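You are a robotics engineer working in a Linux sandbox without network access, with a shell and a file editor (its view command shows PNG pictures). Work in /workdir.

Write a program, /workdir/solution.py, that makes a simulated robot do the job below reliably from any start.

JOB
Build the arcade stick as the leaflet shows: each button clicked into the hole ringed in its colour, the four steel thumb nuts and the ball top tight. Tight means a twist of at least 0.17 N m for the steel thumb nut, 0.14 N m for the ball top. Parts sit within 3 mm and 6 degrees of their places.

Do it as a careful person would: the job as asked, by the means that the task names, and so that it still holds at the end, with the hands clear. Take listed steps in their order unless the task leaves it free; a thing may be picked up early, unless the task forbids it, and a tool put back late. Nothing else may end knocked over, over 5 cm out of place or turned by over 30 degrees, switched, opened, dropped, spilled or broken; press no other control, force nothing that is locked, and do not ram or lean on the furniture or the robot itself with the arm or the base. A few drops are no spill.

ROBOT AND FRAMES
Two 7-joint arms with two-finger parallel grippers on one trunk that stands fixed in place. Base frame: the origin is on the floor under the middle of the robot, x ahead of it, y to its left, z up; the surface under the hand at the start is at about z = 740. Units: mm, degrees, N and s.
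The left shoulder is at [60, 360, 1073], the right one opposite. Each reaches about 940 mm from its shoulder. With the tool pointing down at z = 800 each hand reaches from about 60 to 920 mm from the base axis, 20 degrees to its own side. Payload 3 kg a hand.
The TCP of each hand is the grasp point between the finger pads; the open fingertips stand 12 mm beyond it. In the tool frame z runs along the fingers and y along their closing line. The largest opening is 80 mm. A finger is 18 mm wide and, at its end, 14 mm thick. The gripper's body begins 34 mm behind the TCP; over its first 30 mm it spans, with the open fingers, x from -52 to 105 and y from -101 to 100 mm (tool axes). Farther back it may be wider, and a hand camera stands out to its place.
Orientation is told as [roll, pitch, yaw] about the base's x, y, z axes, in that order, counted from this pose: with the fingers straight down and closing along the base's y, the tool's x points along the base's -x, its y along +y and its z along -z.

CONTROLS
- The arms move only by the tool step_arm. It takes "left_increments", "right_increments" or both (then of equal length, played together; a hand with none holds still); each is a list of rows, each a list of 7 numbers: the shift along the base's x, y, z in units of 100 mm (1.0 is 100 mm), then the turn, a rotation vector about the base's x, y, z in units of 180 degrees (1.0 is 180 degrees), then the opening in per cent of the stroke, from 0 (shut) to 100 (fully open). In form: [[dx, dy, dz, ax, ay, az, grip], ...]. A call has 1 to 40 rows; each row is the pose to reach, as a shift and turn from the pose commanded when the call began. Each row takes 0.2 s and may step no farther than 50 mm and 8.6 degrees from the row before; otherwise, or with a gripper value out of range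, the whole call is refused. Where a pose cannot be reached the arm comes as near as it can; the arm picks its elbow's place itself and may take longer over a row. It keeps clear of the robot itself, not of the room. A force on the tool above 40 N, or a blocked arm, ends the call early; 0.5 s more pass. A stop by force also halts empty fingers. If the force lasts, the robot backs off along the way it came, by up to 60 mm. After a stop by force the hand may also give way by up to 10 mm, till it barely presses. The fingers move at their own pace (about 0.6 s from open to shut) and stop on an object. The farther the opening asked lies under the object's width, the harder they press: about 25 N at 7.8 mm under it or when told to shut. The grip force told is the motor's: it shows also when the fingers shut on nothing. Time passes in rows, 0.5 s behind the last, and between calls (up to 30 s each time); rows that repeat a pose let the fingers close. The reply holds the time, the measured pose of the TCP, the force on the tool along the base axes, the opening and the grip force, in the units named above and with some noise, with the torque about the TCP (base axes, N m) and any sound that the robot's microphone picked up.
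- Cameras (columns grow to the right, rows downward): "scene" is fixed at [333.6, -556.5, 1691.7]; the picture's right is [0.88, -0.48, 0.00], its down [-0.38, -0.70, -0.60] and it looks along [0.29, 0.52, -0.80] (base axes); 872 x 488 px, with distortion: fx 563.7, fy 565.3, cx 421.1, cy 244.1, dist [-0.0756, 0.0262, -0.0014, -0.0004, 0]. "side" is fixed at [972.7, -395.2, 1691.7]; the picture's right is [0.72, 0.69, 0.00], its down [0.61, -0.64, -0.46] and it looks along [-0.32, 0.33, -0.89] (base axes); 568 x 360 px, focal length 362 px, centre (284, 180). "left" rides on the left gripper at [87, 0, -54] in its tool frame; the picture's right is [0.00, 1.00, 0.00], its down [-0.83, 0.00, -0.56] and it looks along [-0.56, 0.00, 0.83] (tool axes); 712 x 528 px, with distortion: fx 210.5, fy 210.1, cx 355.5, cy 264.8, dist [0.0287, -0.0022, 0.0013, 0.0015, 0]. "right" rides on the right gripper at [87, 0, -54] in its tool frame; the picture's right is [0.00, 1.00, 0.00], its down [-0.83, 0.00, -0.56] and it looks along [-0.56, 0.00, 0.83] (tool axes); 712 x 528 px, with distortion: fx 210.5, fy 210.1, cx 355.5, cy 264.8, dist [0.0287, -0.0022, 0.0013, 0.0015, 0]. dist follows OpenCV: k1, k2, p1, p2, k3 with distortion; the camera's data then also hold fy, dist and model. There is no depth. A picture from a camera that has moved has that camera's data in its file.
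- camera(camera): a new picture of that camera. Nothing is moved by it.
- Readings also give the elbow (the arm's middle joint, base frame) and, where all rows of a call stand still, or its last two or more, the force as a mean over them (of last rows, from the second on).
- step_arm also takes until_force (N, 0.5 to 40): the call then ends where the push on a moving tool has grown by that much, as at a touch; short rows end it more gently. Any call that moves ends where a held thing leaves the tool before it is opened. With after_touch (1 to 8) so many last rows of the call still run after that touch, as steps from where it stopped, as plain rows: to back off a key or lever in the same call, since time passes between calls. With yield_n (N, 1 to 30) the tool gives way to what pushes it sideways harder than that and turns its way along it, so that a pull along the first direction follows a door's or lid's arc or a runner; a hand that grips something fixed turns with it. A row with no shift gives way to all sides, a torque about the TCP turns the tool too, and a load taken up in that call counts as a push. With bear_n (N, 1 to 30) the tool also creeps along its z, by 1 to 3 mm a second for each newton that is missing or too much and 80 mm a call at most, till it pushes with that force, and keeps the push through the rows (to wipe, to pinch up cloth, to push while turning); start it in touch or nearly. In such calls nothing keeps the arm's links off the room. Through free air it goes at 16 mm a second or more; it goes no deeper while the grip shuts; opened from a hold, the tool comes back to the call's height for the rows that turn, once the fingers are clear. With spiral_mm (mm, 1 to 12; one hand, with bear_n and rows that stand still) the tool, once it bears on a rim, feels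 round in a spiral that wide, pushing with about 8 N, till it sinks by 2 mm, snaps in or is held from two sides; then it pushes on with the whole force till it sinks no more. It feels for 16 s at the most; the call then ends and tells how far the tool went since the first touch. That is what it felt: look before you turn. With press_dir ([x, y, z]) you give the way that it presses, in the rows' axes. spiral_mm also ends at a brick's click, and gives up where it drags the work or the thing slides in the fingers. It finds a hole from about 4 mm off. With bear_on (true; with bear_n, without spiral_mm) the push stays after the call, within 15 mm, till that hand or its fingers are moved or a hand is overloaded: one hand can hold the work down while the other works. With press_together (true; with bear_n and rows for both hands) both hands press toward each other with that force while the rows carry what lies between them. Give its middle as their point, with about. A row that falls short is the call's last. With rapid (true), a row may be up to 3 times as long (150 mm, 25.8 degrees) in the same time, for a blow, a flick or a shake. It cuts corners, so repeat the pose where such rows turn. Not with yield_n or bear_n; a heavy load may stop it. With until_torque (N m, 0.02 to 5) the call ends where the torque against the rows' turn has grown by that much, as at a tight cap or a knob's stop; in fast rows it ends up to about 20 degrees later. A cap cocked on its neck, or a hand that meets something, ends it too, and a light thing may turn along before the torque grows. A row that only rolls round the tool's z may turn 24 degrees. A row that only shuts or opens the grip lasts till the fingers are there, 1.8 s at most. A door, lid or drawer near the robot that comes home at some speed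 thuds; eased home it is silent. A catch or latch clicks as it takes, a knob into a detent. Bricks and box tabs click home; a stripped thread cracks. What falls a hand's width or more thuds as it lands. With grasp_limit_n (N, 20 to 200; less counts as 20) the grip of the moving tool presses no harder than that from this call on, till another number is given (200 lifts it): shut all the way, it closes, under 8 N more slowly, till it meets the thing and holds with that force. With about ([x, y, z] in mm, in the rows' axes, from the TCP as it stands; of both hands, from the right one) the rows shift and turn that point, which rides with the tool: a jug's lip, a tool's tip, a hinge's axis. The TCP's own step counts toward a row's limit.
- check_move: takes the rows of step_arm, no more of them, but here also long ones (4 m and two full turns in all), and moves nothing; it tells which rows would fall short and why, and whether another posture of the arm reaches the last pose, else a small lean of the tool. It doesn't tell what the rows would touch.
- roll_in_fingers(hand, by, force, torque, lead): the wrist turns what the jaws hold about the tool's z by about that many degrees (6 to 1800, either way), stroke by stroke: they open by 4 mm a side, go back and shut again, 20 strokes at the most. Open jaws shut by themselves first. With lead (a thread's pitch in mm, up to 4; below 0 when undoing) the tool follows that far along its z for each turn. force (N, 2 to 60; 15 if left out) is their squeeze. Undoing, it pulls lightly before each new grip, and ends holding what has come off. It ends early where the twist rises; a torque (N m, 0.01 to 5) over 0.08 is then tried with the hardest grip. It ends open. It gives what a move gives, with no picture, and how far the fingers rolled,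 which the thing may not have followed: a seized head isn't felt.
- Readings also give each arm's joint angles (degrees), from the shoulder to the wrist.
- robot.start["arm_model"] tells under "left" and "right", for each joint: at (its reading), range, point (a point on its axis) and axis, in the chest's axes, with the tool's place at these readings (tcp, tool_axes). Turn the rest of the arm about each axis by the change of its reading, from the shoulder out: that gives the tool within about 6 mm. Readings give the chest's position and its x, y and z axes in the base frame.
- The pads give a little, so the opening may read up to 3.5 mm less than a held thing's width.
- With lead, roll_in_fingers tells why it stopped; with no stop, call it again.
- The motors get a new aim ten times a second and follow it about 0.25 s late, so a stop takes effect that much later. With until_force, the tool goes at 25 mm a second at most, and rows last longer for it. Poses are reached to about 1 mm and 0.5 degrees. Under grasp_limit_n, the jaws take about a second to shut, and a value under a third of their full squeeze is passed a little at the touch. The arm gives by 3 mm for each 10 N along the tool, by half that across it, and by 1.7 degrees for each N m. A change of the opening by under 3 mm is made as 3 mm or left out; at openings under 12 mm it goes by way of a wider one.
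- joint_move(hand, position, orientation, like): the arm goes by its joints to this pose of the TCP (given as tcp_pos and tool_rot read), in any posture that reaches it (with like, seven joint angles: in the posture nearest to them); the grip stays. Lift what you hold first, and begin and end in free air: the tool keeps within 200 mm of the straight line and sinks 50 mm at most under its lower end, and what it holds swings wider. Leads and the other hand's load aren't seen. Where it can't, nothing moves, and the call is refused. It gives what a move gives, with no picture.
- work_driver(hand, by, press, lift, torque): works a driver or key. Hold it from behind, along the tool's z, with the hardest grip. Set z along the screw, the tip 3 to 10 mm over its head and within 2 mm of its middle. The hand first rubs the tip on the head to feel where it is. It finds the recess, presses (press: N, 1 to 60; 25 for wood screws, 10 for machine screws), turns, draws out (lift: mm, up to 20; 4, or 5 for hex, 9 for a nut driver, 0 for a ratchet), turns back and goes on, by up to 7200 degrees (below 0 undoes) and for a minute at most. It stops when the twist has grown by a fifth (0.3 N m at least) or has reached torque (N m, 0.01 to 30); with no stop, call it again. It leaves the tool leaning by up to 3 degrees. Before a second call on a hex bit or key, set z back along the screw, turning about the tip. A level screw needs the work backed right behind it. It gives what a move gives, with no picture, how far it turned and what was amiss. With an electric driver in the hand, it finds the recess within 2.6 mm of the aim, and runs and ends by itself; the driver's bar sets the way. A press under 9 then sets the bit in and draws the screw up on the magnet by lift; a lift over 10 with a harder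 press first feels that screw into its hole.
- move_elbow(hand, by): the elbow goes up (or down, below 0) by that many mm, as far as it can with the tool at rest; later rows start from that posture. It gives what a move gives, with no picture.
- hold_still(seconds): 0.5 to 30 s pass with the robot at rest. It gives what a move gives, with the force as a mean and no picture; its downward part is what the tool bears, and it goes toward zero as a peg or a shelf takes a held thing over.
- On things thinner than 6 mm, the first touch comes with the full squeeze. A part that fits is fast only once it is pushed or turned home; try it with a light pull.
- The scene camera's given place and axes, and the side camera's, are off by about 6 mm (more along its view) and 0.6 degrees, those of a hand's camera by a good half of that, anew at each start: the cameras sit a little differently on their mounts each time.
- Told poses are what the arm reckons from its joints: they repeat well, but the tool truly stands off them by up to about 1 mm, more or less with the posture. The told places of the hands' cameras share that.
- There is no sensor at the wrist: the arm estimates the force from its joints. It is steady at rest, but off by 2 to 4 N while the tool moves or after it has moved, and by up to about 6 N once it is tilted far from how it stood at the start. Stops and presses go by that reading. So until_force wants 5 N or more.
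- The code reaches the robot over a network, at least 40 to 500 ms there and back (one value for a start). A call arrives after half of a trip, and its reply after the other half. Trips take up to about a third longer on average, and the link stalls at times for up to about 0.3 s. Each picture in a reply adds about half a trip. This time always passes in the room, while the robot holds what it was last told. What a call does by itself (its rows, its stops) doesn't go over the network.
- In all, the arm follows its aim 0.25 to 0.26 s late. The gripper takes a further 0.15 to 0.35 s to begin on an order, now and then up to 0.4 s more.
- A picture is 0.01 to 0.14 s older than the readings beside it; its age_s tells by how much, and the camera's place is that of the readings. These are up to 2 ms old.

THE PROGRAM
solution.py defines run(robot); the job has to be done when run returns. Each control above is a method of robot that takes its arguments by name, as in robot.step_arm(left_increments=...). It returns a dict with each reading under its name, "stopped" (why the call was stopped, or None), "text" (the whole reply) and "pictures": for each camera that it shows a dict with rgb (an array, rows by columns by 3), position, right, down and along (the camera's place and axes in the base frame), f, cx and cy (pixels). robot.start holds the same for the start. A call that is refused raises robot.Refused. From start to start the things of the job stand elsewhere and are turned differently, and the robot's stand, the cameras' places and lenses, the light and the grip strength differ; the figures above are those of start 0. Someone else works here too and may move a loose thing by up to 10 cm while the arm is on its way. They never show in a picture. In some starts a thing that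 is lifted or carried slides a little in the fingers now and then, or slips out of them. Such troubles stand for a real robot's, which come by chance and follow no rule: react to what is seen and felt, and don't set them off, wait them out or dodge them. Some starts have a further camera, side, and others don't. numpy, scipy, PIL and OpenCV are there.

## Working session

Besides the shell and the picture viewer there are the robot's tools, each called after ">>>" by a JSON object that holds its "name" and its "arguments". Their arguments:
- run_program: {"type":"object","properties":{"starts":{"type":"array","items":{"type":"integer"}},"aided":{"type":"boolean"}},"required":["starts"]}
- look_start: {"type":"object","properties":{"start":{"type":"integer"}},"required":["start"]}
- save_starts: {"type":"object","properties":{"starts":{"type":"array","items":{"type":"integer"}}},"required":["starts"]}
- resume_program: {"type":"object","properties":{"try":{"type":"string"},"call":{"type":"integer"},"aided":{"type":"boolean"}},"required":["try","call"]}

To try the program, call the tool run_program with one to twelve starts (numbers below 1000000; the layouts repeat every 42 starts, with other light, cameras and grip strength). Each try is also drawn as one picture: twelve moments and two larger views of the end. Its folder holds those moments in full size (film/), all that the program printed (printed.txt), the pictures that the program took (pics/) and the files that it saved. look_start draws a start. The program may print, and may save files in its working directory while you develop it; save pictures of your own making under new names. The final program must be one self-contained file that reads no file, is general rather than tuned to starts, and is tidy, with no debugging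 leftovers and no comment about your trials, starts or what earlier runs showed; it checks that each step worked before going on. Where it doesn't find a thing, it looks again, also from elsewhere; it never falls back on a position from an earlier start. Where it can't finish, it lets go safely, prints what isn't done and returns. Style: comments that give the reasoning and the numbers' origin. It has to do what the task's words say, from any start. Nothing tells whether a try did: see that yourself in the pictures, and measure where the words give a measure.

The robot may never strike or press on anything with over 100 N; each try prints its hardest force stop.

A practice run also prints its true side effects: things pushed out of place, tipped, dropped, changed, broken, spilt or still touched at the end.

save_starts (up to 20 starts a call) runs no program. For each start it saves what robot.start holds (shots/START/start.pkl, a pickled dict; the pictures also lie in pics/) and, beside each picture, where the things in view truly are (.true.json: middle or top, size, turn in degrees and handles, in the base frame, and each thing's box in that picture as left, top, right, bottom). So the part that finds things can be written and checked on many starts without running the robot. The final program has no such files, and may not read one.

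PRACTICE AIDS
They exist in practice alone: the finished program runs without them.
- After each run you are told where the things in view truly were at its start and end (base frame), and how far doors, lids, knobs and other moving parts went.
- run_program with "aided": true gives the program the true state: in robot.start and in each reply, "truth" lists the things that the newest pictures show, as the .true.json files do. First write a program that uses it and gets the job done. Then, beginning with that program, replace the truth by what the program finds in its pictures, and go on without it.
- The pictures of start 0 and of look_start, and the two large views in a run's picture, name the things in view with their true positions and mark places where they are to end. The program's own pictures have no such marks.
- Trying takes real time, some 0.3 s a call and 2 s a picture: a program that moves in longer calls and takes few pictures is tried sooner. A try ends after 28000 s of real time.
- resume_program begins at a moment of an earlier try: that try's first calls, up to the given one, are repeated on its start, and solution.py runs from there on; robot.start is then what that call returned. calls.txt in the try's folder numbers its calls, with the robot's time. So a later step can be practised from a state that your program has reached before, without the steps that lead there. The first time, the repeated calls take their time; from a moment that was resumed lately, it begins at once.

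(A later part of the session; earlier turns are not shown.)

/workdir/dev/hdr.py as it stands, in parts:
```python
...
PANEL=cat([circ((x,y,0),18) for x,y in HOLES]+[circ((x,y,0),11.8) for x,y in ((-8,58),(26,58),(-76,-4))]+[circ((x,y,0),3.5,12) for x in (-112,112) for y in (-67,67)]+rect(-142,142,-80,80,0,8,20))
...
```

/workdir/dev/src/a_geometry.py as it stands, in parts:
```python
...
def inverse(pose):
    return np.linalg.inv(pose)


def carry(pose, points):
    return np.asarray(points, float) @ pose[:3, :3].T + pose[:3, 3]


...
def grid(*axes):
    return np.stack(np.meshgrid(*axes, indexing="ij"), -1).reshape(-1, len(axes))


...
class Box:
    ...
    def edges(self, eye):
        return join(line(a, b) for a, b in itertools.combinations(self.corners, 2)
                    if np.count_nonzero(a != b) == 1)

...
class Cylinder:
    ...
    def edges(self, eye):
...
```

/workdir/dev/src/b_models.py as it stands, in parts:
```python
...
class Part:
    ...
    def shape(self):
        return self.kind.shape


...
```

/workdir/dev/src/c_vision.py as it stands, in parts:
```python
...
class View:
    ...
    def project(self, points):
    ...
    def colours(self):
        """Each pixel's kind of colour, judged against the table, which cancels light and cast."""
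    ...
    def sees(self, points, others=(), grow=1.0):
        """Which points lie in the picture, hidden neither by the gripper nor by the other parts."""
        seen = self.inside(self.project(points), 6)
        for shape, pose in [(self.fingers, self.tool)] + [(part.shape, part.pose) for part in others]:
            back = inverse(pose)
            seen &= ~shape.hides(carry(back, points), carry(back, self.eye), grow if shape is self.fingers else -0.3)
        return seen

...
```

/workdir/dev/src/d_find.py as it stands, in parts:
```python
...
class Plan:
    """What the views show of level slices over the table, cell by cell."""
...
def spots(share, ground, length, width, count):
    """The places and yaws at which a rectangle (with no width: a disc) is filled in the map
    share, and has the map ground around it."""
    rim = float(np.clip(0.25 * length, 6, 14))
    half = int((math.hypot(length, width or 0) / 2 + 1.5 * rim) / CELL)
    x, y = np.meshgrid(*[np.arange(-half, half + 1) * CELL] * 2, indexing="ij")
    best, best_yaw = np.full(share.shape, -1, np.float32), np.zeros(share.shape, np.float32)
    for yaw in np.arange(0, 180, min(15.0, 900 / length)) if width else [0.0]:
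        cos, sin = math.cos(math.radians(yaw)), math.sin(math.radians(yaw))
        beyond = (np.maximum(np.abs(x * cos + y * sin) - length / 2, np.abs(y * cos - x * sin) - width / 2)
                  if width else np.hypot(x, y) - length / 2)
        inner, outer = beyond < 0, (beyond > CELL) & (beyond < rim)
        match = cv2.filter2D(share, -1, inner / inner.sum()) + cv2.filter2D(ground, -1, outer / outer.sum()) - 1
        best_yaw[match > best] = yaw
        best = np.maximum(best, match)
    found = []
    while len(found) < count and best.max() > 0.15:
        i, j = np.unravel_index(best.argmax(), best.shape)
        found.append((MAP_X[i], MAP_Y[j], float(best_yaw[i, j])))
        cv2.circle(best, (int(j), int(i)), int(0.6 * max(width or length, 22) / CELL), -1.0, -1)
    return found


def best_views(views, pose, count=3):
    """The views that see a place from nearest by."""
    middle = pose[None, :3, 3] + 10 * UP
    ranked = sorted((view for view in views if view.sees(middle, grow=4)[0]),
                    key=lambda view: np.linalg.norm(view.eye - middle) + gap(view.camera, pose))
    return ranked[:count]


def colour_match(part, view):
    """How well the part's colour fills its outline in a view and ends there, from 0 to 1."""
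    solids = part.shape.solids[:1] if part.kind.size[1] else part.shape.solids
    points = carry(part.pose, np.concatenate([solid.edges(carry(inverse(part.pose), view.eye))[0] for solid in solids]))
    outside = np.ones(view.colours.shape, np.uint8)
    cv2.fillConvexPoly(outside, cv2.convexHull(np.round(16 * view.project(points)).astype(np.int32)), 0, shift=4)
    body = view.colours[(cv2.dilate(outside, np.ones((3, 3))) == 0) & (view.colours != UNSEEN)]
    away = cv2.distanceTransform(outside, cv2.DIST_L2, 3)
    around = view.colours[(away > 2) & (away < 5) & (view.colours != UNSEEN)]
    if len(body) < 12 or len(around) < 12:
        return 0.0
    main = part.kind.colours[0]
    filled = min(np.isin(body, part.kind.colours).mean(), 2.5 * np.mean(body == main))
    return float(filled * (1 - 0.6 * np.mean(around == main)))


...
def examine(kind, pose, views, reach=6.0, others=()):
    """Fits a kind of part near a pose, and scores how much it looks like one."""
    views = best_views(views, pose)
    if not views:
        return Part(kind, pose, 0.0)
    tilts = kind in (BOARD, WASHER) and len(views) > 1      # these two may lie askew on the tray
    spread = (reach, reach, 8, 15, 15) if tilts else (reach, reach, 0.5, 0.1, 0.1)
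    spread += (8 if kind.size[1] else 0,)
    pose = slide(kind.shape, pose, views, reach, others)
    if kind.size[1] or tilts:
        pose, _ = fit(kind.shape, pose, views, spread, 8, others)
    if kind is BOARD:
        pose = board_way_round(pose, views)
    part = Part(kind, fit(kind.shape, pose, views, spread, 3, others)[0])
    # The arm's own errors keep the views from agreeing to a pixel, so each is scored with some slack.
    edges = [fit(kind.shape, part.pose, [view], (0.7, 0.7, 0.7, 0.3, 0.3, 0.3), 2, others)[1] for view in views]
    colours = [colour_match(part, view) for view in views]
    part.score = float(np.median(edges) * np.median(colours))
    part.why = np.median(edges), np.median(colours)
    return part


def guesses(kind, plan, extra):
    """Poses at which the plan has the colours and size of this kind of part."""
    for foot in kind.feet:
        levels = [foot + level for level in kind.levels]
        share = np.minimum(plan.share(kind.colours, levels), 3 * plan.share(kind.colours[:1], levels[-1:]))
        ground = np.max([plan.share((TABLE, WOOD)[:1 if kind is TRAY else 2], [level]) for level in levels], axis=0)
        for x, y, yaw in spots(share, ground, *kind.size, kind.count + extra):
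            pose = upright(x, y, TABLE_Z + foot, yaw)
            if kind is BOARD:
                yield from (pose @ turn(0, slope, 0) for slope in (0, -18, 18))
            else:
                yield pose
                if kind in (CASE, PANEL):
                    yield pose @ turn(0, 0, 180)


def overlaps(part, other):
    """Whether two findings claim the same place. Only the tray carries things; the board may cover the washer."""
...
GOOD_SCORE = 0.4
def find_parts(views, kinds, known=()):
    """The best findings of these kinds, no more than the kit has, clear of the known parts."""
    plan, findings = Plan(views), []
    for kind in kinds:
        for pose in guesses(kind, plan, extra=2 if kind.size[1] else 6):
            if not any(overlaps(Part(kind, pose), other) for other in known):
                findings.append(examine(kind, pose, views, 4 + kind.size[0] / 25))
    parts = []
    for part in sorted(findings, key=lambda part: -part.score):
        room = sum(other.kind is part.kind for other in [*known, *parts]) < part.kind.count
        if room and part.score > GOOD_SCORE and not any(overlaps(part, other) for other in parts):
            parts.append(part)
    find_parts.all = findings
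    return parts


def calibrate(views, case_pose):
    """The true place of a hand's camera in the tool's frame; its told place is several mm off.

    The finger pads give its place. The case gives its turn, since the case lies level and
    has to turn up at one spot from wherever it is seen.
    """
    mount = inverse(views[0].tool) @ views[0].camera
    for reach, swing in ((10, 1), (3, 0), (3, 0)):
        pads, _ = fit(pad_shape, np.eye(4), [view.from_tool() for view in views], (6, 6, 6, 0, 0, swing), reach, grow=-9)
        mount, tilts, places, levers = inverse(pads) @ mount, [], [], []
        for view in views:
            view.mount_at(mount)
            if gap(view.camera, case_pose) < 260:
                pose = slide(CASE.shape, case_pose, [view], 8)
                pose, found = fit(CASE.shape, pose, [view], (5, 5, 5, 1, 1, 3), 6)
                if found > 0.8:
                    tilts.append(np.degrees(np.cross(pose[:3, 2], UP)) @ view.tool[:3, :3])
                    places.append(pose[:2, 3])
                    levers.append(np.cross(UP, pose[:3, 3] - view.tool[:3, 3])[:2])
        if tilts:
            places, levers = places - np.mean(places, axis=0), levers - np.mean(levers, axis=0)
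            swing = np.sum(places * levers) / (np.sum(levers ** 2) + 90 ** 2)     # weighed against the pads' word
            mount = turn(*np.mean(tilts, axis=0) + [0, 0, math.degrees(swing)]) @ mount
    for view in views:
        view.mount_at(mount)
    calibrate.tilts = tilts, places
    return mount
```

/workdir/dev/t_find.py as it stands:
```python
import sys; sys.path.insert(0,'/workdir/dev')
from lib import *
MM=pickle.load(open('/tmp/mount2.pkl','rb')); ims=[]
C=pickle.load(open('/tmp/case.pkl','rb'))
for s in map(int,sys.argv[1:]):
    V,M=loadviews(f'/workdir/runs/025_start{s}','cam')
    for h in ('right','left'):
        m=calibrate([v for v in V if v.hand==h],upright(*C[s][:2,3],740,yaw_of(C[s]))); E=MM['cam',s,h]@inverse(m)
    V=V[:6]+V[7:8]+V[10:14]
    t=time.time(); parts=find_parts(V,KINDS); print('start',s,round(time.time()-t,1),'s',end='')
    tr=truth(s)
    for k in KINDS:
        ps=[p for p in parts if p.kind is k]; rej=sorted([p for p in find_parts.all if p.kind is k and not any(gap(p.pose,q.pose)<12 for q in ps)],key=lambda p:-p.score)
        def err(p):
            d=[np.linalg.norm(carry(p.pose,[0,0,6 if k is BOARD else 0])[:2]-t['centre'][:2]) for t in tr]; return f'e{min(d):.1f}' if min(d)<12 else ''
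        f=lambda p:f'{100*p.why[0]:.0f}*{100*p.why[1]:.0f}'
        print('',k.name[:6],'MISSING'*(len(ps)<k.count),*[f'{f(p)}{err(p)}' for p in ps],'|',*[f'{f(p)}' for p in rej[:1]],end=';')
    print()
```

View /workdir/pics/m.png

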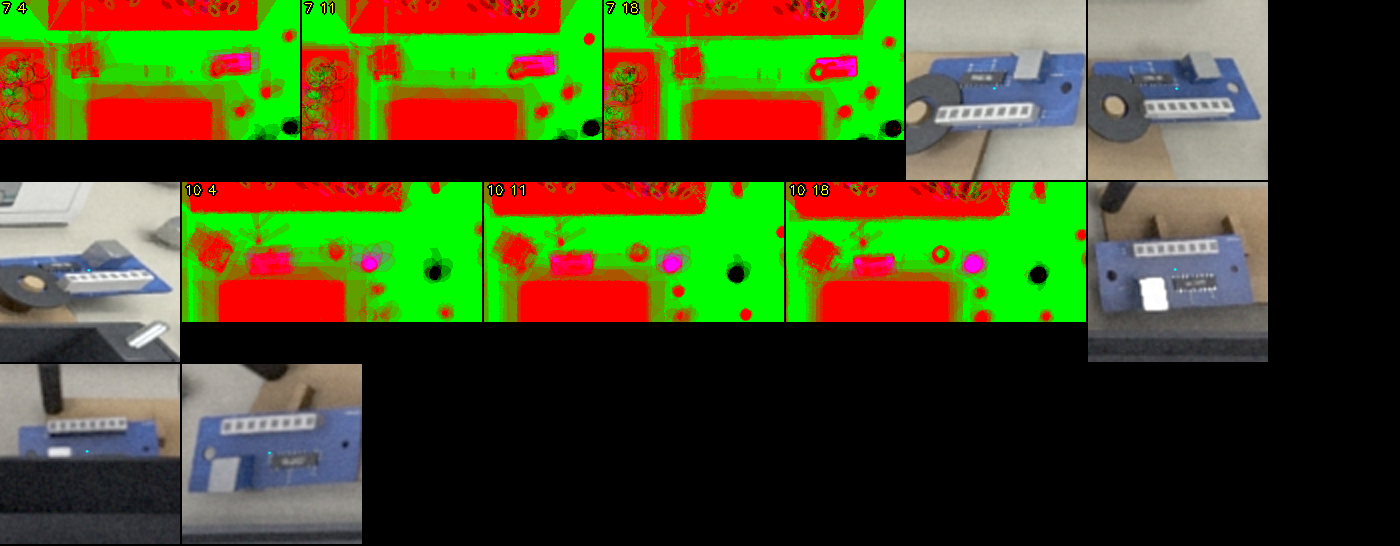

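```bash
cd /workdir/dev && python3 - <<'E'
s=open('src/d_find.py').read()
s=s.replace("        match = cv2.filter2D(share, -1, inner / inner.sum()) + cv2.filter2D(ground, -1, outer / outer.sum()) - 1\n","        match = cv2.filter2D(share, -1, inner / inner.sum()) * (0.1 + cv2.filter2D(ground, -1, outer / outer.sum()))\n")
s=s.replace('''def best_views(views, pose, count=3):
    """The views that see a place from nearest by."""
    middle = pose[None, :3, 3] + 10 * UP
    ranked = sorted((view for view in views if view.sees(middle, grow=4)[0]),
                    key=lambda view: np.linalg.norm(view.eye - middle) + gap(view.camera, pose))
    return ranked[:count]
''','''def body_points(part):
    """Points whose hull is the part's coloured body."""
    length, width = part.kind.size
    if width:
        return carry(part.pose, grid([-length / 2, 0, length / 2], [-width / 2, 0, width / 2], part.kind.levels))
    return carry(part.pose, part.shape.cloud)


def best_views(views, part, others=()):
    """Up to three views that see the most of a part from nearest by."""
    points = body_points(part)
    points, ranked = points[::1 + len(points) // 40], []
    for view in views:
        seen = view.sees(points, others).mean()
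        if seen > 0.4:
            ranked.append(((np.linalg.norm(view.eye - part.pose[:3, 3]) + gap(view.camera, part.pose)) / seen, view))
    ranked.sort(key=lambda pair: pair[0])
    return [view for cost, view in ranked[:3] if cost < 2 * ranked[0][0]]
''')
s=s.replace('''    solids = part.shape.solids[:1] if part.kind.size[1] else part.shape.solids
    points = carry(part.pose, np.concatenate([solid.edges(carry(inverse(part.pose), view.eye))[0] for solid in solids]))
    outside = np.ones(view.colours.shape, np.uint8)
    cv2.fillConvexPoly(outside, cv2.convexHull(np.round(16 * view.project(points)).astype(np.int32)), 0, shift=4)
''','''    pixels = np.clip(view.project(body_points(part)), -2000, 2000)
    outside = np.ones(view.colours.shape, np.uint8)
    cv2.fillConvexPoly(outside, cv2.convexHull(np.round(16 * pixels).astype(np.int32)), 0, shift=4)
''')
s=s.replace("    views = best_views(views, pose)\n","    views = best_views(views, Part(kind, pose), others)\n")
s=s.replace('''        share = np.minimum(plan.share(kind.colours, levels), 3 * plan.share(kind.colours[:1], levels[-1:]))
''','''        nearby = cv2.blur(plan.share(kind.colours[:1], levels[-1:]), (int(kind.size[0] / 8),) * 2)
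        share = np.minimum(plan.share(kind.colours, levels), 3 * nearby)
''')
a=s.index('    plan, findings = Plan(views), []'); b=s.index('def calibrate')
s=s[:a]+'''    plan, parts = Plan(views), list(known)
    find_parts.all = []
    for group in ([CASE], [PANEL], KINDS[2:]):      # the two big ones first: they hide others
        screens = [part for part in parts if part.kind in (CASE, PANEL)]
        findings = [examine(kind, pose, views, 4 + kind.size[0] / 25, screens)
                    for kind in group if kind in kinds for pose in guesses(kind, plan, 1 if kind.size[1] else 4)
                    if not any(overlaps(Part(kind, pose), other) for other in parts)]
        find_parts.all += findings
        for part in sorted(findings, key=lambda part: -part.score):
            room = sum(other.kind is part.kind for other in parts) < part.kind.count
            if room and part.score > GOOD_SCORE and not any(overlaps(part, other) for other in parts):
                parts.append(part)
    return parts[len(known):]


'''+s[b:]
open('src/d_find.py','w').write(s)
E
python3 t_find.py 4 5 7 9 10 12 13 41
```

```text
start 4 13.7 s case  92*95 | 49*48; panel  96*89e0.5 | 29*69; tray  65*94 | 40*70; board  88*100e0.4 | 49*60; lever  76*89e1.3 |; red bu  79*90e0.7 78*90e0.4 | 34*85; yellow  86*81 75*86e0.7 | 37*39; blue b  75*87e0.5 76*81e0.4 | 36*54; white  MISSING 79*72e0.4 | 41*49; black   69*87 72*79 | 16*46; ball t  100*100 | 58*97; thumb   91*82e1.0 83*88e0.5 80*89e0.4 86*82e0.3 | 35*71; sleeve  83*71e0.2 | 44*81; washer MISSING | 39*61;
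start 5 13.9 s case  94*91 | 58*46; panel  94*93e0.3 | 19*69; tray  75*91 | 48*74; board  91*100e1.4 | 59*80; lever  72*81e0.6 |; red bu  86*93e2.2 87*93e1.9 | 44*89; yellow  81*88 81*85e1.7 | 36*46; blue b  88*85e1.3 84*78e1.3 | 46*37; white   82*86e1.1 87*69e1.0 | 39*55; black   78*89 77*86 | 40*50; ball t  100*99 | 67*97; thumb   91*81e1.5 85*86e0.9 82*89e1.2 77*90e1.2 | 40*59; sleeve  83*91e1.0 | 44*52; washer  85*69e3.7 | 57*58;
start 7 14.5 s case  96*99 | 56*47; panel  98*85e0.3 | 30*67; tray  73*97 | 47*75; board  64*87e2.9 | 47*87; lever  74*84e0.3 |; red bu  85*91e0.7 72*92e1.5 | 35*90; yellow  90*84e0.8 83*87 | 34*47; blue b  80*86e2.0 79*82e0.9 | 40*48; white   72*82e1.3 83*62e1.0 | 31*58; black   80*80 75*79 | 39*66; ball t  100*97 | 64*96; thumb   95*100e0.6 80*86e0.4 77*74e0.7 81*60e0.8 | 51*62; sleeve  79*82e2.2 | 44*66; washer  73*70 | 47*80;
start 9 13.4 s case  93*93 | 49*46; panel  85*89e1.9 | 38*29; tray  75*92 | 38*77; board  80*100e2.6 | 24*48; lever  58*80e2.0 | 0*54; red bu  84*92e0.6 87*88e0.4 | 44*86; yellow  81*87e0.2 86*59 | 38*34; blue b  81*85e1.0 80*81e1.6 |; white   84*74e1.3 87*71e1.0 | 41*49; black   84*86 70*80 | 33*50; ball t  100*100 | 64*96; thumb   87*80e1.1 82*78e0.3 80*78e1.1 70*74e1.4 | 36*72; sleeve  71*90e1.8 | 41*75; washer  76*66e1.2 | 39*58;
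start 10 14.6 s case  92*94 | 52*47; panel  94*93e0.9 | 27*70; tray  48*88 | 34*71; board MISSING | 40*62; lever  56*86e1.4 |; red bu  90*95e0.9 75*90e1.5 | 46*86; yellow  85*84 77*78e1.1 | 39*52; blue b  74*85e1.5 74*85e1.4 | 43*50; white   86*83e1.6 71*82e1.3 | 27*57; black   82*82 76*88 | 29*40; ball t  100*99 | 69*97; thumb   86*82e1.9 83*84e1.4 75*79e1.4 81*72e2.2 | 54*61; sleeve  64*88e1.2 | 36*85; washer  80*63e1.6 | 44*62;
start 12 13.5 s case  98*99 | 48*48; panel  98*78e0.8 | 39*28; tray  79*98 | 48*74; board  100*100e0.9 | 44*71; lever  80*81e0.8 |; red bu  88*93e1.6 79*91e1.7 | 40*86; yellow  92*89 81*87e0.5 | 38*26; blue b  83*81e1.4 78*78e0.8 | 36*41; white   81*75e0.6 90*58e1.7 | 38*51; black   77*84 78*83 | 18*13; ball t  100*99 | 58*96; thumb   87*85e0.8 85*85e1.1 77*92e0.3 83*82e0.6 | 36*71; sleeve  85*91e2.0 | 38*77; washer  77*76e0.6 | 42*68;
start 13 14.8 s case  96*96 | 50*46; panel  94*84e0.6 | 25*64; tray  63*97 | 48*82; board  62*99e1.8 | 41*87; lever MISSING | 26*41; red bu  84*92e0.3 85*91e0.6 | 39*88; yellow  85*86 79*86e0.9 | 31*29; blue b  84*84e0.7 79*81e0.1 | 38*51; white   80*72e0.5 67*67e0.4 | 38*50; black   73*80 74*79 | 28*44; ball t  100*99 | 58*95; thumb   85*89e1.1 82*85e0.5 82*83e1.1 77*86e0.2 | 43*79; sleeve  82*95e0.8 | 40*68; washer  82*69e0.6 | 41*59;
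start 41 14.0 s case  91*96 | 52*49; panel  82*85e1.7 | 37*65; tray  60*93 | 38*78; board  82*100e1.5 | 25*65; lever  62*77e2.1 |; red bu  78*88e1.4 72*88e2.0 | 38*83; yellow  76*83 67*75e2.9 | 40*29; blue b  74*85e0.4 68*84e2.3 | 46*55; white   78*80e0.8 76*72e1.8 | 28*55; black   67*82 72*73 | 18*40; ball t  94*99 | 50*95; thumb   95*100e1.5 84*89e0.9 70*90e1.4 67*82e1.7 | 46*47; sleeve  70*85e2.2 | 43*79; washer  78*57e2.0 | 55*49;
```

```bash
cd /workdir/dev; ls -la . src; cat src/a_geometry.py src/b_models.py
```

```text
.:
total 88
drwxr-xr-x 4 agent agent 4096 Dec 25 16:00 .
drwxr-xr-x 7 agent agent 4096 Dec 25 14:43 ..
drwxr-xr-x 2 agent agent 4096 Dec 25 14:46 __pycache__
-rw-r--r-- 1 agent agent 1960 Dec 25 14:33 base0.py
-rw-r--r-- 1 agent agent 3482 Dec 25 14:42 base1.py
-rw-r--r-- 1 agent agent  644 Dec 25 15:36 e1.py
-rw-r--r-- 1 agent agent  176 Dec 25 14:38 fix0L.npy
-rw-r--r-- 1 agent agent  176 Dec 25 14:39 fix0R.npy
-rw-r--r-- 1 agent agent  318 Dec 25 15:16 grip.txt
-rw-r--r-- 1 agent agent  999 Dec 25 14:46 hdr.py
-rw-r--r-- 1 agent agent 2639 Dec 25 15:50 lib.py
-rw-r--r-- 1 agent agent 1572 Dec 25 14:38 m1.py
-rw-r--r-- 1 agent agent 2191 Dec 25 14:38 m2.py
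-rw-r--r-- 1 agent agent 1132 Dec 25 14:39 m3.py
-rw-r--r-- 1 agent agent 2061 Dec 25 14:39 m4.py
-rw-r--r-- 1 agent agent 1407 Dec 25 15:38 m5.py
-rw-r--r-- 1 agent agent  335 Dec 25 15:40 m6.py
drwxr-xr-x 2 agent agent 4096 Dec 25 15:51 src
-rw-r--r-- 1 agent agent 1100 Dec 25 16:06 t_find.py
-rw-r--r-- 1 agent agent 1137 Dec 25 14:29 view.py
-rw-r--r-- 1 agent agent 5761 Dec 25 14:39 vis0.py

src:
total 48
drwxr-xr-x 2 agent agent  4096 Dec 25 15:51 .
drwxr-xr-x 4 agent agent  4096 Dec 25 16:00 ..
-rw-r--r-- 1 agent agent  7956 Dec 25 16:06 a_geometry.py
-rw-r--r-- 1 agent agent  6051 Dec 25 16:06 b_models.py
-rw-r--r-- 1 agent agent 10045 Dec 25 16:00 c_vision.py
-rw-r--r-- 1 agent agent 10054 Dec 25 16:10 d_find.py
"""Builds the arcade stick in the leaflet's order, with the two hand cameras as its eyes.

Every part is a small solid model that is fitted to the edges in the pictures. A grasp is
chosen by reach and by clearance from all known things; the held part and its place are then
measured in one picture, and the part is set in by touch. Units: mm, degrees, N, N m.
"""
import copy
import dataclasses
import functools
import itertools
import math

import cv2
import numpy as np
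from scipy.spatial.transform import Rotation

TABLE_Z = 740.0
UP = np.array([0.0, 0.0, 1.0])


# ---------------------------------------------------------------- poses (4 x 4 matrices)

def shift(x, y, z):
    pose = np.eye(4)
    pose[:3, 3] = x, y, z
    return pose


def turn(x, y, z):
    """The pose that turns by this rotation vector."""
    pose = np.eye(4)
    pose[:3, :3] = cv2.Rodrigues(np.radians([float(x), float(y), float(z)]))[0]
    return pose


def upright(x, y, z, yaw=0.0):
    return shift(x, y, z) @ turn(0, 0, yaw)


def inverse(pose):
    return np.linalg.inv(pose)


def carry(pose, points):
    return np.asarray(points, float) @ pose[:3, :3].T + pose[:3, 3]


def yaw_of(pose):
    return math.degrees(math.atan2(pose[1, 0] - pose[0, 1], pose[0, 0] + pose[1, 1]))


def tilt_of(pose):
    return math.degrees(math.acos(np.clip(pose[2, 2], -1, 1)))


def rotvec_of(pose):
    return Rotation.from_matrix(pose[:3, :3]).as_rotvec(degrees=True)


def wrap(angle, period=360.0):
    return (angle + period / 2) % period - period / 2


def gap(a, b):
    """The level distance between two poses."""
    return float(np.linalg.norm(a[:2, 3] - b[:2, 3]))


def unit(vectors):
    return vectors / np.maximum(np.linalg.norm(vectors, axis=-1, keepdims=True), 1e-9)


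# ---------------------------------------------------------------- solid models
# A curve is a pair of arrays: points on it, and its directions there.

def circle(x, y, z, radius):
    angles = np.linspace(0, 2 * np.pi, int(np.clip(2.6 * radius, 12, 36)), endpoint=False)
    cos, sin = np.cos(angles), np.sin(angles)
    return (np.stack([x + radius * cos, y + radius * sin, z + 0 * cos], 1),
            np.stack([-sin, cos, 0 * cos], 1))


def line(start, end):
    start, end = np.array(start, float), np.array(end, float)
    count = int(np.clip(1.2 * math.sqrt(np.linalg.norm(end - start)), 1, 20))
    share = np.linspace(0.05, 0.95, 2 * count + 1)[1::2, None]
    return start + share * (end - start), np.tile(unit(end - start), (count, 1))


def join(curves):
    return tuple(np.concatenate(arrays) for arrays in zip(*curves))


def rectangle(x0, x1, y0, y1, z):
    corners = [(x0, y0, z), (x1, y0, z), (x1, y1, z), (x0, y1, z)]
    return join(line(corners[k - 1], corners[k]) for k in range(4))


def span(low, high, step):
    return np.linspace(low, high, int(math.ceil((high - low) / step)) + 1)


def grid(*axes):
    return np.stack(np.meshgrid(*axes, indexing="ij"), -1).reshape(-1, len(axes))


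def slab(start, way, low, high):
    """The stretch of the rays start + t * way that lies between low and high."""
    way = np.where(np.abs(way) < 1e-9, 1e-9, way)
    first, second = (low - start) / way, (high - start) / way
    return np.minimum(first, second), np.maximum(first, second)


class Box:
    def __init__(self, x0, x1, y0, y1, z0, z1):
        self.low = np.array([min(x0, x1), min(y0, y1), min(z0, z1)], float)
        self.high = np.array([max(x0, x1), max(y0, y1), max(z0, z1)], float)
        self.corners = grid(*zip(self.low, self.high))

    def edges(self, eye):
        return join(line(a, b) for a, b in itertools.combinations(self.corners, 2)
                    if np.count_nonzero(a != b) == 1)

    def hides(self, points, eye, grow):
        enter, leave = slab(points, eye - points, self.low - grow, self.high + grow)
        return np.maximum(enter.max(1), 0) < np.minimum(leave.min(1), 1)

    def filling(self, step):
        return grid(*(span(low, high, step) for low, high in zip(self.low, self.high)))

    def distance(self, points):
        beyond = np.maximum(self.low - points, points - self.high)
        return np.linalg.norm(np.maximum(beyond, 0), axis=1) + np.minimum(beyond.max(1), 0)


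class Cylinder:
    """An upright cylinder; its radius may be smaller by taper at the bottom."""

    def __init__(self, radius, z0, z1, x=0.0, y=0.0, taper=0.0):
        self.radius, self.foot, self.z0, self.z1 = radius, radius - taper, z0, z1
        self.axis = np.array([x, y], float)

    def edges(self, eye):
        curves = [circle(*self.axis, self.z0, self.foot), circle(*self.axis, self.z1, self.radius)]
        way = eye[:2] - self.axis
        if np.linalg.norm(way) > 1.2 * self.radius:
            aside = math.acos(self.radius / np.linalg.norm(way))
            for angle in math.atan2(way[1], way[0]) + np.array([-aside, aside]):
                out = np.array([math.cos(angle), math.sin(angle)])
                curves.append(line((*self.axis + self.foot * out, self.z0), (*self.axis + self.radius * out, self.z1)))
        return join(curves)

    def hides(self, points, eye, grow):
        way, off = eye - points, points[:, :2] - self.axis
        enter, leave = slab(points[:, 2], way[:, 2], self.z0 - grow, self.z1 + grow)
        enter, leave = np.maximum(enter, 0), np.minimum(leave, 1)
        nearest = -(off * way[:, :2]).sum(1) / np.maximum((way[:, :2] ** 2).sum(1), 1e-9)
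        miss = np.linalg.norm(off + np.clip(nearest, enter, leave)[:, None] * way[:, :2], axis=1)
        return (enter < leave) & (miss < self.foot + grow)

    def filling(self, step):
        rings = [circle(*self.axis, z, radius)[0] for z in span(self.z0, self.z1, step)
                 for radius in span(0, self.radius, step)[1:]]
        return np.concatenate(rings)


class Sphere:
    def __init__(self, radius, z):
        self.radius, self.middle = radius, np.array([0.0, 0.0, z])

    def edges(self, eye):
        way = eye - self.middle
        along, share = unit(way), self.radius / np.linalg.norm(way)
        across = unit(np.cross(along, [1.0, 0.0, 0.0] if abs(along[0]) < 0.7 else [0.0, 1.0, 0.0]))
        axes = np.array([across, np.cross(along, across), along])
        points, ways = circle(0, 0, self.radius * share, self.radius * math.sqrt(1 - share ** 2))
        return self.middle + points @ axes, ways @ axes

    def hides(self, points, eye, grow):
        way, off = eye - points, points - self.middle
        nearest = np.clip(-(off * way).sum(1) / (way ** 2).sum(1), 0, 1)
        return np.linalg.norm(off + nearest[:, None] * way, axis=1) < self.radius + grow

    def filling(self, step):
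        heights = span(-self.radius, self.radius, step)
        return np.concatenate([circle(0, 0, self.middle[2] + z, math.sqrt(self.radius ** 2 - z ** 2))[0]
                               for z in heights])


class Shape:
    """Solids, which hide things and are kept clear of, and the curves that pictures show of them:
    the marks, and the edges of those solids that are drawn (all, unless told otherwise)."""

    def __init__(self, solids, marks=(), drawn=None):
        self.solids, self.marks = list(solids), list(marks)
        self.drawn = self.solids if drawn is None else drawn

    def hides(self, points, eye, grow):
        hidden = np.zeros(len(points), bool)
        for solid in self.solids:
            hidden |= solid.hides(points, eye, grow)
        return hidden

    def outline(self, eye):
        """The curves that an eye at this point of the shape's own frame sees."""
        curves = self.marks + [solid.edges(eye) for solid in self.drawn]
        points, ways = join(curves)
        seen = ~self.hides(points, eye, -0.15)
        return points[seen], ways[seen]

    def cloud(self):
        """Points all through the solids, close enough that no finger fits between them."""
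        return np.concatenate([solid.filling(4.0) for solid in self.solids])


# ---------------------------------------------------------------- the parts
# Sizes measured on the kit. Each frame has its origin under the part's middle, z up.

STUDS = [(x, y) for x in (-112, 112) for y in (-67, 67)]
LEVER_HOLE = (-76, -4)
BIG_HOLES = [(-18, 8), (-18, -30), (20, 20), (20, -18), (58, 20), (58, -18), (96, 14), (96, -24)]
SMALL_HOLES = [(-8, 58), (26, 58)]
RIM_Z = 46.0          # top of the case's walls, on which the panel lies
PANEL_TOP = 4.0
STUD_TOP = 58.5
SHAFT_TOP = 81.0      # tip of the lever's thread over its own foot


def case_shape():
    walls = [Box(-125, 125, side * 77, side * 80, 0, RIM_Z) for side in (-1, 1)]
    walls += [Box(side * 122, side * 125, -80, 80, 0, RIM_Z) for side in (-1, 1)]
    posts = [Box(x / 112 * 102, x / 112 * 122, y / 67 * 57, y / 67 * 77, 0, RIM_Z) for x, y in STUDS]
    studs = [Cylinder(3, RIM_Z, STUD_TOP, x, y) for x, y in STUDS]
    marks = [rectangle(-125, 125, -80, 80, RIM_Z), rectangle(4, 86, -24, 14, 6.4)]     # rim, grey plate
    marks += [circle(x, -5, 14.3, 5) for x in (12, 78)]           # the board's standoffs
    return Shape(walls + posts + studs + [Box(-122, 122, -77, 77, 0, 6)], marks, drawn=[])


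def panel_shape():
    marks = [circle(x, y, PANEL_TOP, 18) for x, y in BIG_HOLES]     # the coloured rings
    marks += [circle(x, y, PANEL_TOP, 11.8) for x, y in SMALL_HOLES + [LEVER_HOLE]]
    marks += [circle(x, y, PANEL_TOP, 3.5) for x, y in STUDS]
    marks.append(rectangle(-142, 142, -80, 80, PANEL_TOP))
    return Shape([Box(-142, 142, -80, 80, 0, PANEL_TOP)], marks, drawn=[])


def button_shape(body, flange, plunger):
    """Body, flange and plunger, with their rounded rims where pictures show them; the top is at 30."""
    return Shape([Cylinder(body, 0.9, 22.6, taper=1.5), Cylinder(flange, 22.6, 24), Cylinder(plunger, 24, 29)])


def tray_shape():
    """The wooden tray; its rails and pegs are taken as four ridges, so either end may be which."""
    ridges = [Box(side * x0, side * x1, -12, 12, 6, top) for side in (-1, 1) for x0, x1, top in ((19, 27, 15), (58, 69, 15))]
    return Shape([Box(-95, 95, -35, 35, 0, 6)] + ridges, [rectangle(-95, 95, -35, 35, 6)], drawn=[])


def board_shape():
    """The circuit board with its USB socket and its long connector."""
    solids = [Box(-40, 40, -18, 18, 0, 1.7), Box(10, 22, 1, 17, 1.7, 11.7), Box(-22, 22, -16, -9, 1.7, 10.7)]
    marks = [rectangle(-40, 40, -18, 18, 1.7), circle(-33, 0, 1.7, 1.9), circle(33, 0, 1.7, 2.9)]
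    return Shape(solids, marks, drawn=[])


def lever_shape():
    solids = [Box(-28, 28, -28, 28, 0, 25.5), Cylinder(10.5, 25.5, 33), Cylinder(4.5, 33, 73), Cylinder(3, 73, SHAFT_TOP)]
    return Shape(solids, [rectangle(-28, 28, -28, 28, 25.5)], drawn=solids[2:])


TABLE, RED, YELLOW, BLUE, DARK, PALE, WOOD, UNSEEN = range(8)       # kinds of colour in a picture


@dataclasses.dataclass(eq=False)
class Kind:
    name: str
    count: int
    shape: Shape
    colours: tuple      # what its pixels look like; the first is the commonest
    size: tuple         # length and width seen from above; no width for a round thing
    levels: tuple       # heights over its foot that its body fills
    feet: tuple = (0,)  # heights over the table at which it may be found


def button_kind(name, colour):
    return Kind(name + " button", 2, button_shape(14.6, 16.5, 12.2), (colour,), (31, 0), (10, 23))


CASE = Kind("case", 1, case_shape(), (DARK, PALE), (250, 160), (4, 44))
PANEL = Kind("panel", 1, panel_shape(), (PALE, DARK), (284, 160), (4,), feet=(26,))
TRAY = Kind("tray", 1, tray_shape(), (WOOD, DARK, BLUE), (190, 70), (6,))
BOARD = Kind("board", 1, board_shape(), (BLUE, PALE, DARK), (80, 36), (2,), feet=(2, 9, 16))
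LEVER = Kind("lever", 1, lever_shape(), (PALE, DARK), (56, 56), (10, 25))
NUT = Kind("thumb nut", 4, Shape([Cylinder(8, 0, 3.5), Cylinder(11, 3.5, 12.7)], [circle(0, 0, 12.7, 2.8)]),
           (PALE, DARK), (22, 0), (7, 12))
SLEEVE = Kind("sleeve", 1, Shape([Cylinder(6.6, 0, 34.8)], [circle(0, 0, 34.8, 4.7)]), (DARK,), (13.5, 0), (10, 30),
              feet=(0, 6))
WASHER = Kind("washer", 1, Shape([Cylinder(19, 0, 2)], [circle(0, 0, 2, 7.3)]), (DARK,), (38, 0), (2,), feet=(16, 6, 0))
BALL = Kind("ball top", 1, Shape([Sphere(16.85, 16)]), (RED,), (34, 0), (16,))
SMALL_BUTTON = Kind("black button", 2, button_shape(11.6, 13.5, 9.4), (DARK,), (25, 0), (10, 23))
BUTTONS = {colour: button_kind(name, colour)
           for name, colour in (("red", RED), ("yellow", YELLOW), ("blue", BLUE), ("white", PALE))}
KINDS = [CASE, PANEL, TRAY, BOARD, LEVER, *BUTTONS.values(), SMALL_BUTTON, BALL, NUT, SLEEVE, WASHER]


@dataclasses.dataclass(eq=False)
class Part:
    kind: Kind
    pose: np.ndarray
    score: float = 1.0

    @property
    def shape(self):
        return self.kind.shape


# ---------------------------------------------------------------- the gripper, in the tool's frame

TIP = 12.0      # the fingertips stand this far beyond the TCP


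def finger_boxes(opening):
    """Each finger is 14 thick at its pad and flares to 26 on its way up to the body."""
    half = opening / 2
    return [Box(-9, 9, side * (half + inner), side * (half + outer), z0, z1) for side in (-1, 1)
            for inner, outer, z0, z1 in ((0, 14.3, -5.2, TIP), (6, 19, -11, -5.2), (10, 23, -17, -11), (12, 26.3, -36, -17))]


def finger_shape(opening):
    """What hides things from the hand's camera, which sees a pad end 9.6 beyond the TCP."""
    boxes = finger_boxes(opening)
    for box in boxes:
        box.high[2] = min(box.high[2], 9.6)
    return Shape(boxes + [Box(-60, 33, -102, 102, -120, -37)])


def pad_shape(view):
    """The dark pads' clearest edges: toward the finger, at the tip and at the far upper corner."""
    edges = [((8.4, 1.5, 9.6), (8.4, 8, 9.6)), ((8.4, 9.4, -4), (8.4, 9.4, 8.5)),
             ((-7.5, 8, -5.8), (7.5, 8, -5.8)), ((-8.4, 1.5, -5.8), (-8.4, 7.5, -5.8))]
    ends = np.array(edges) + [0, view.opening / 2, 0]
    return Shape([], [line(*pair * [1, side, 1]) for pair in ends for side in (-1, 1)])
```

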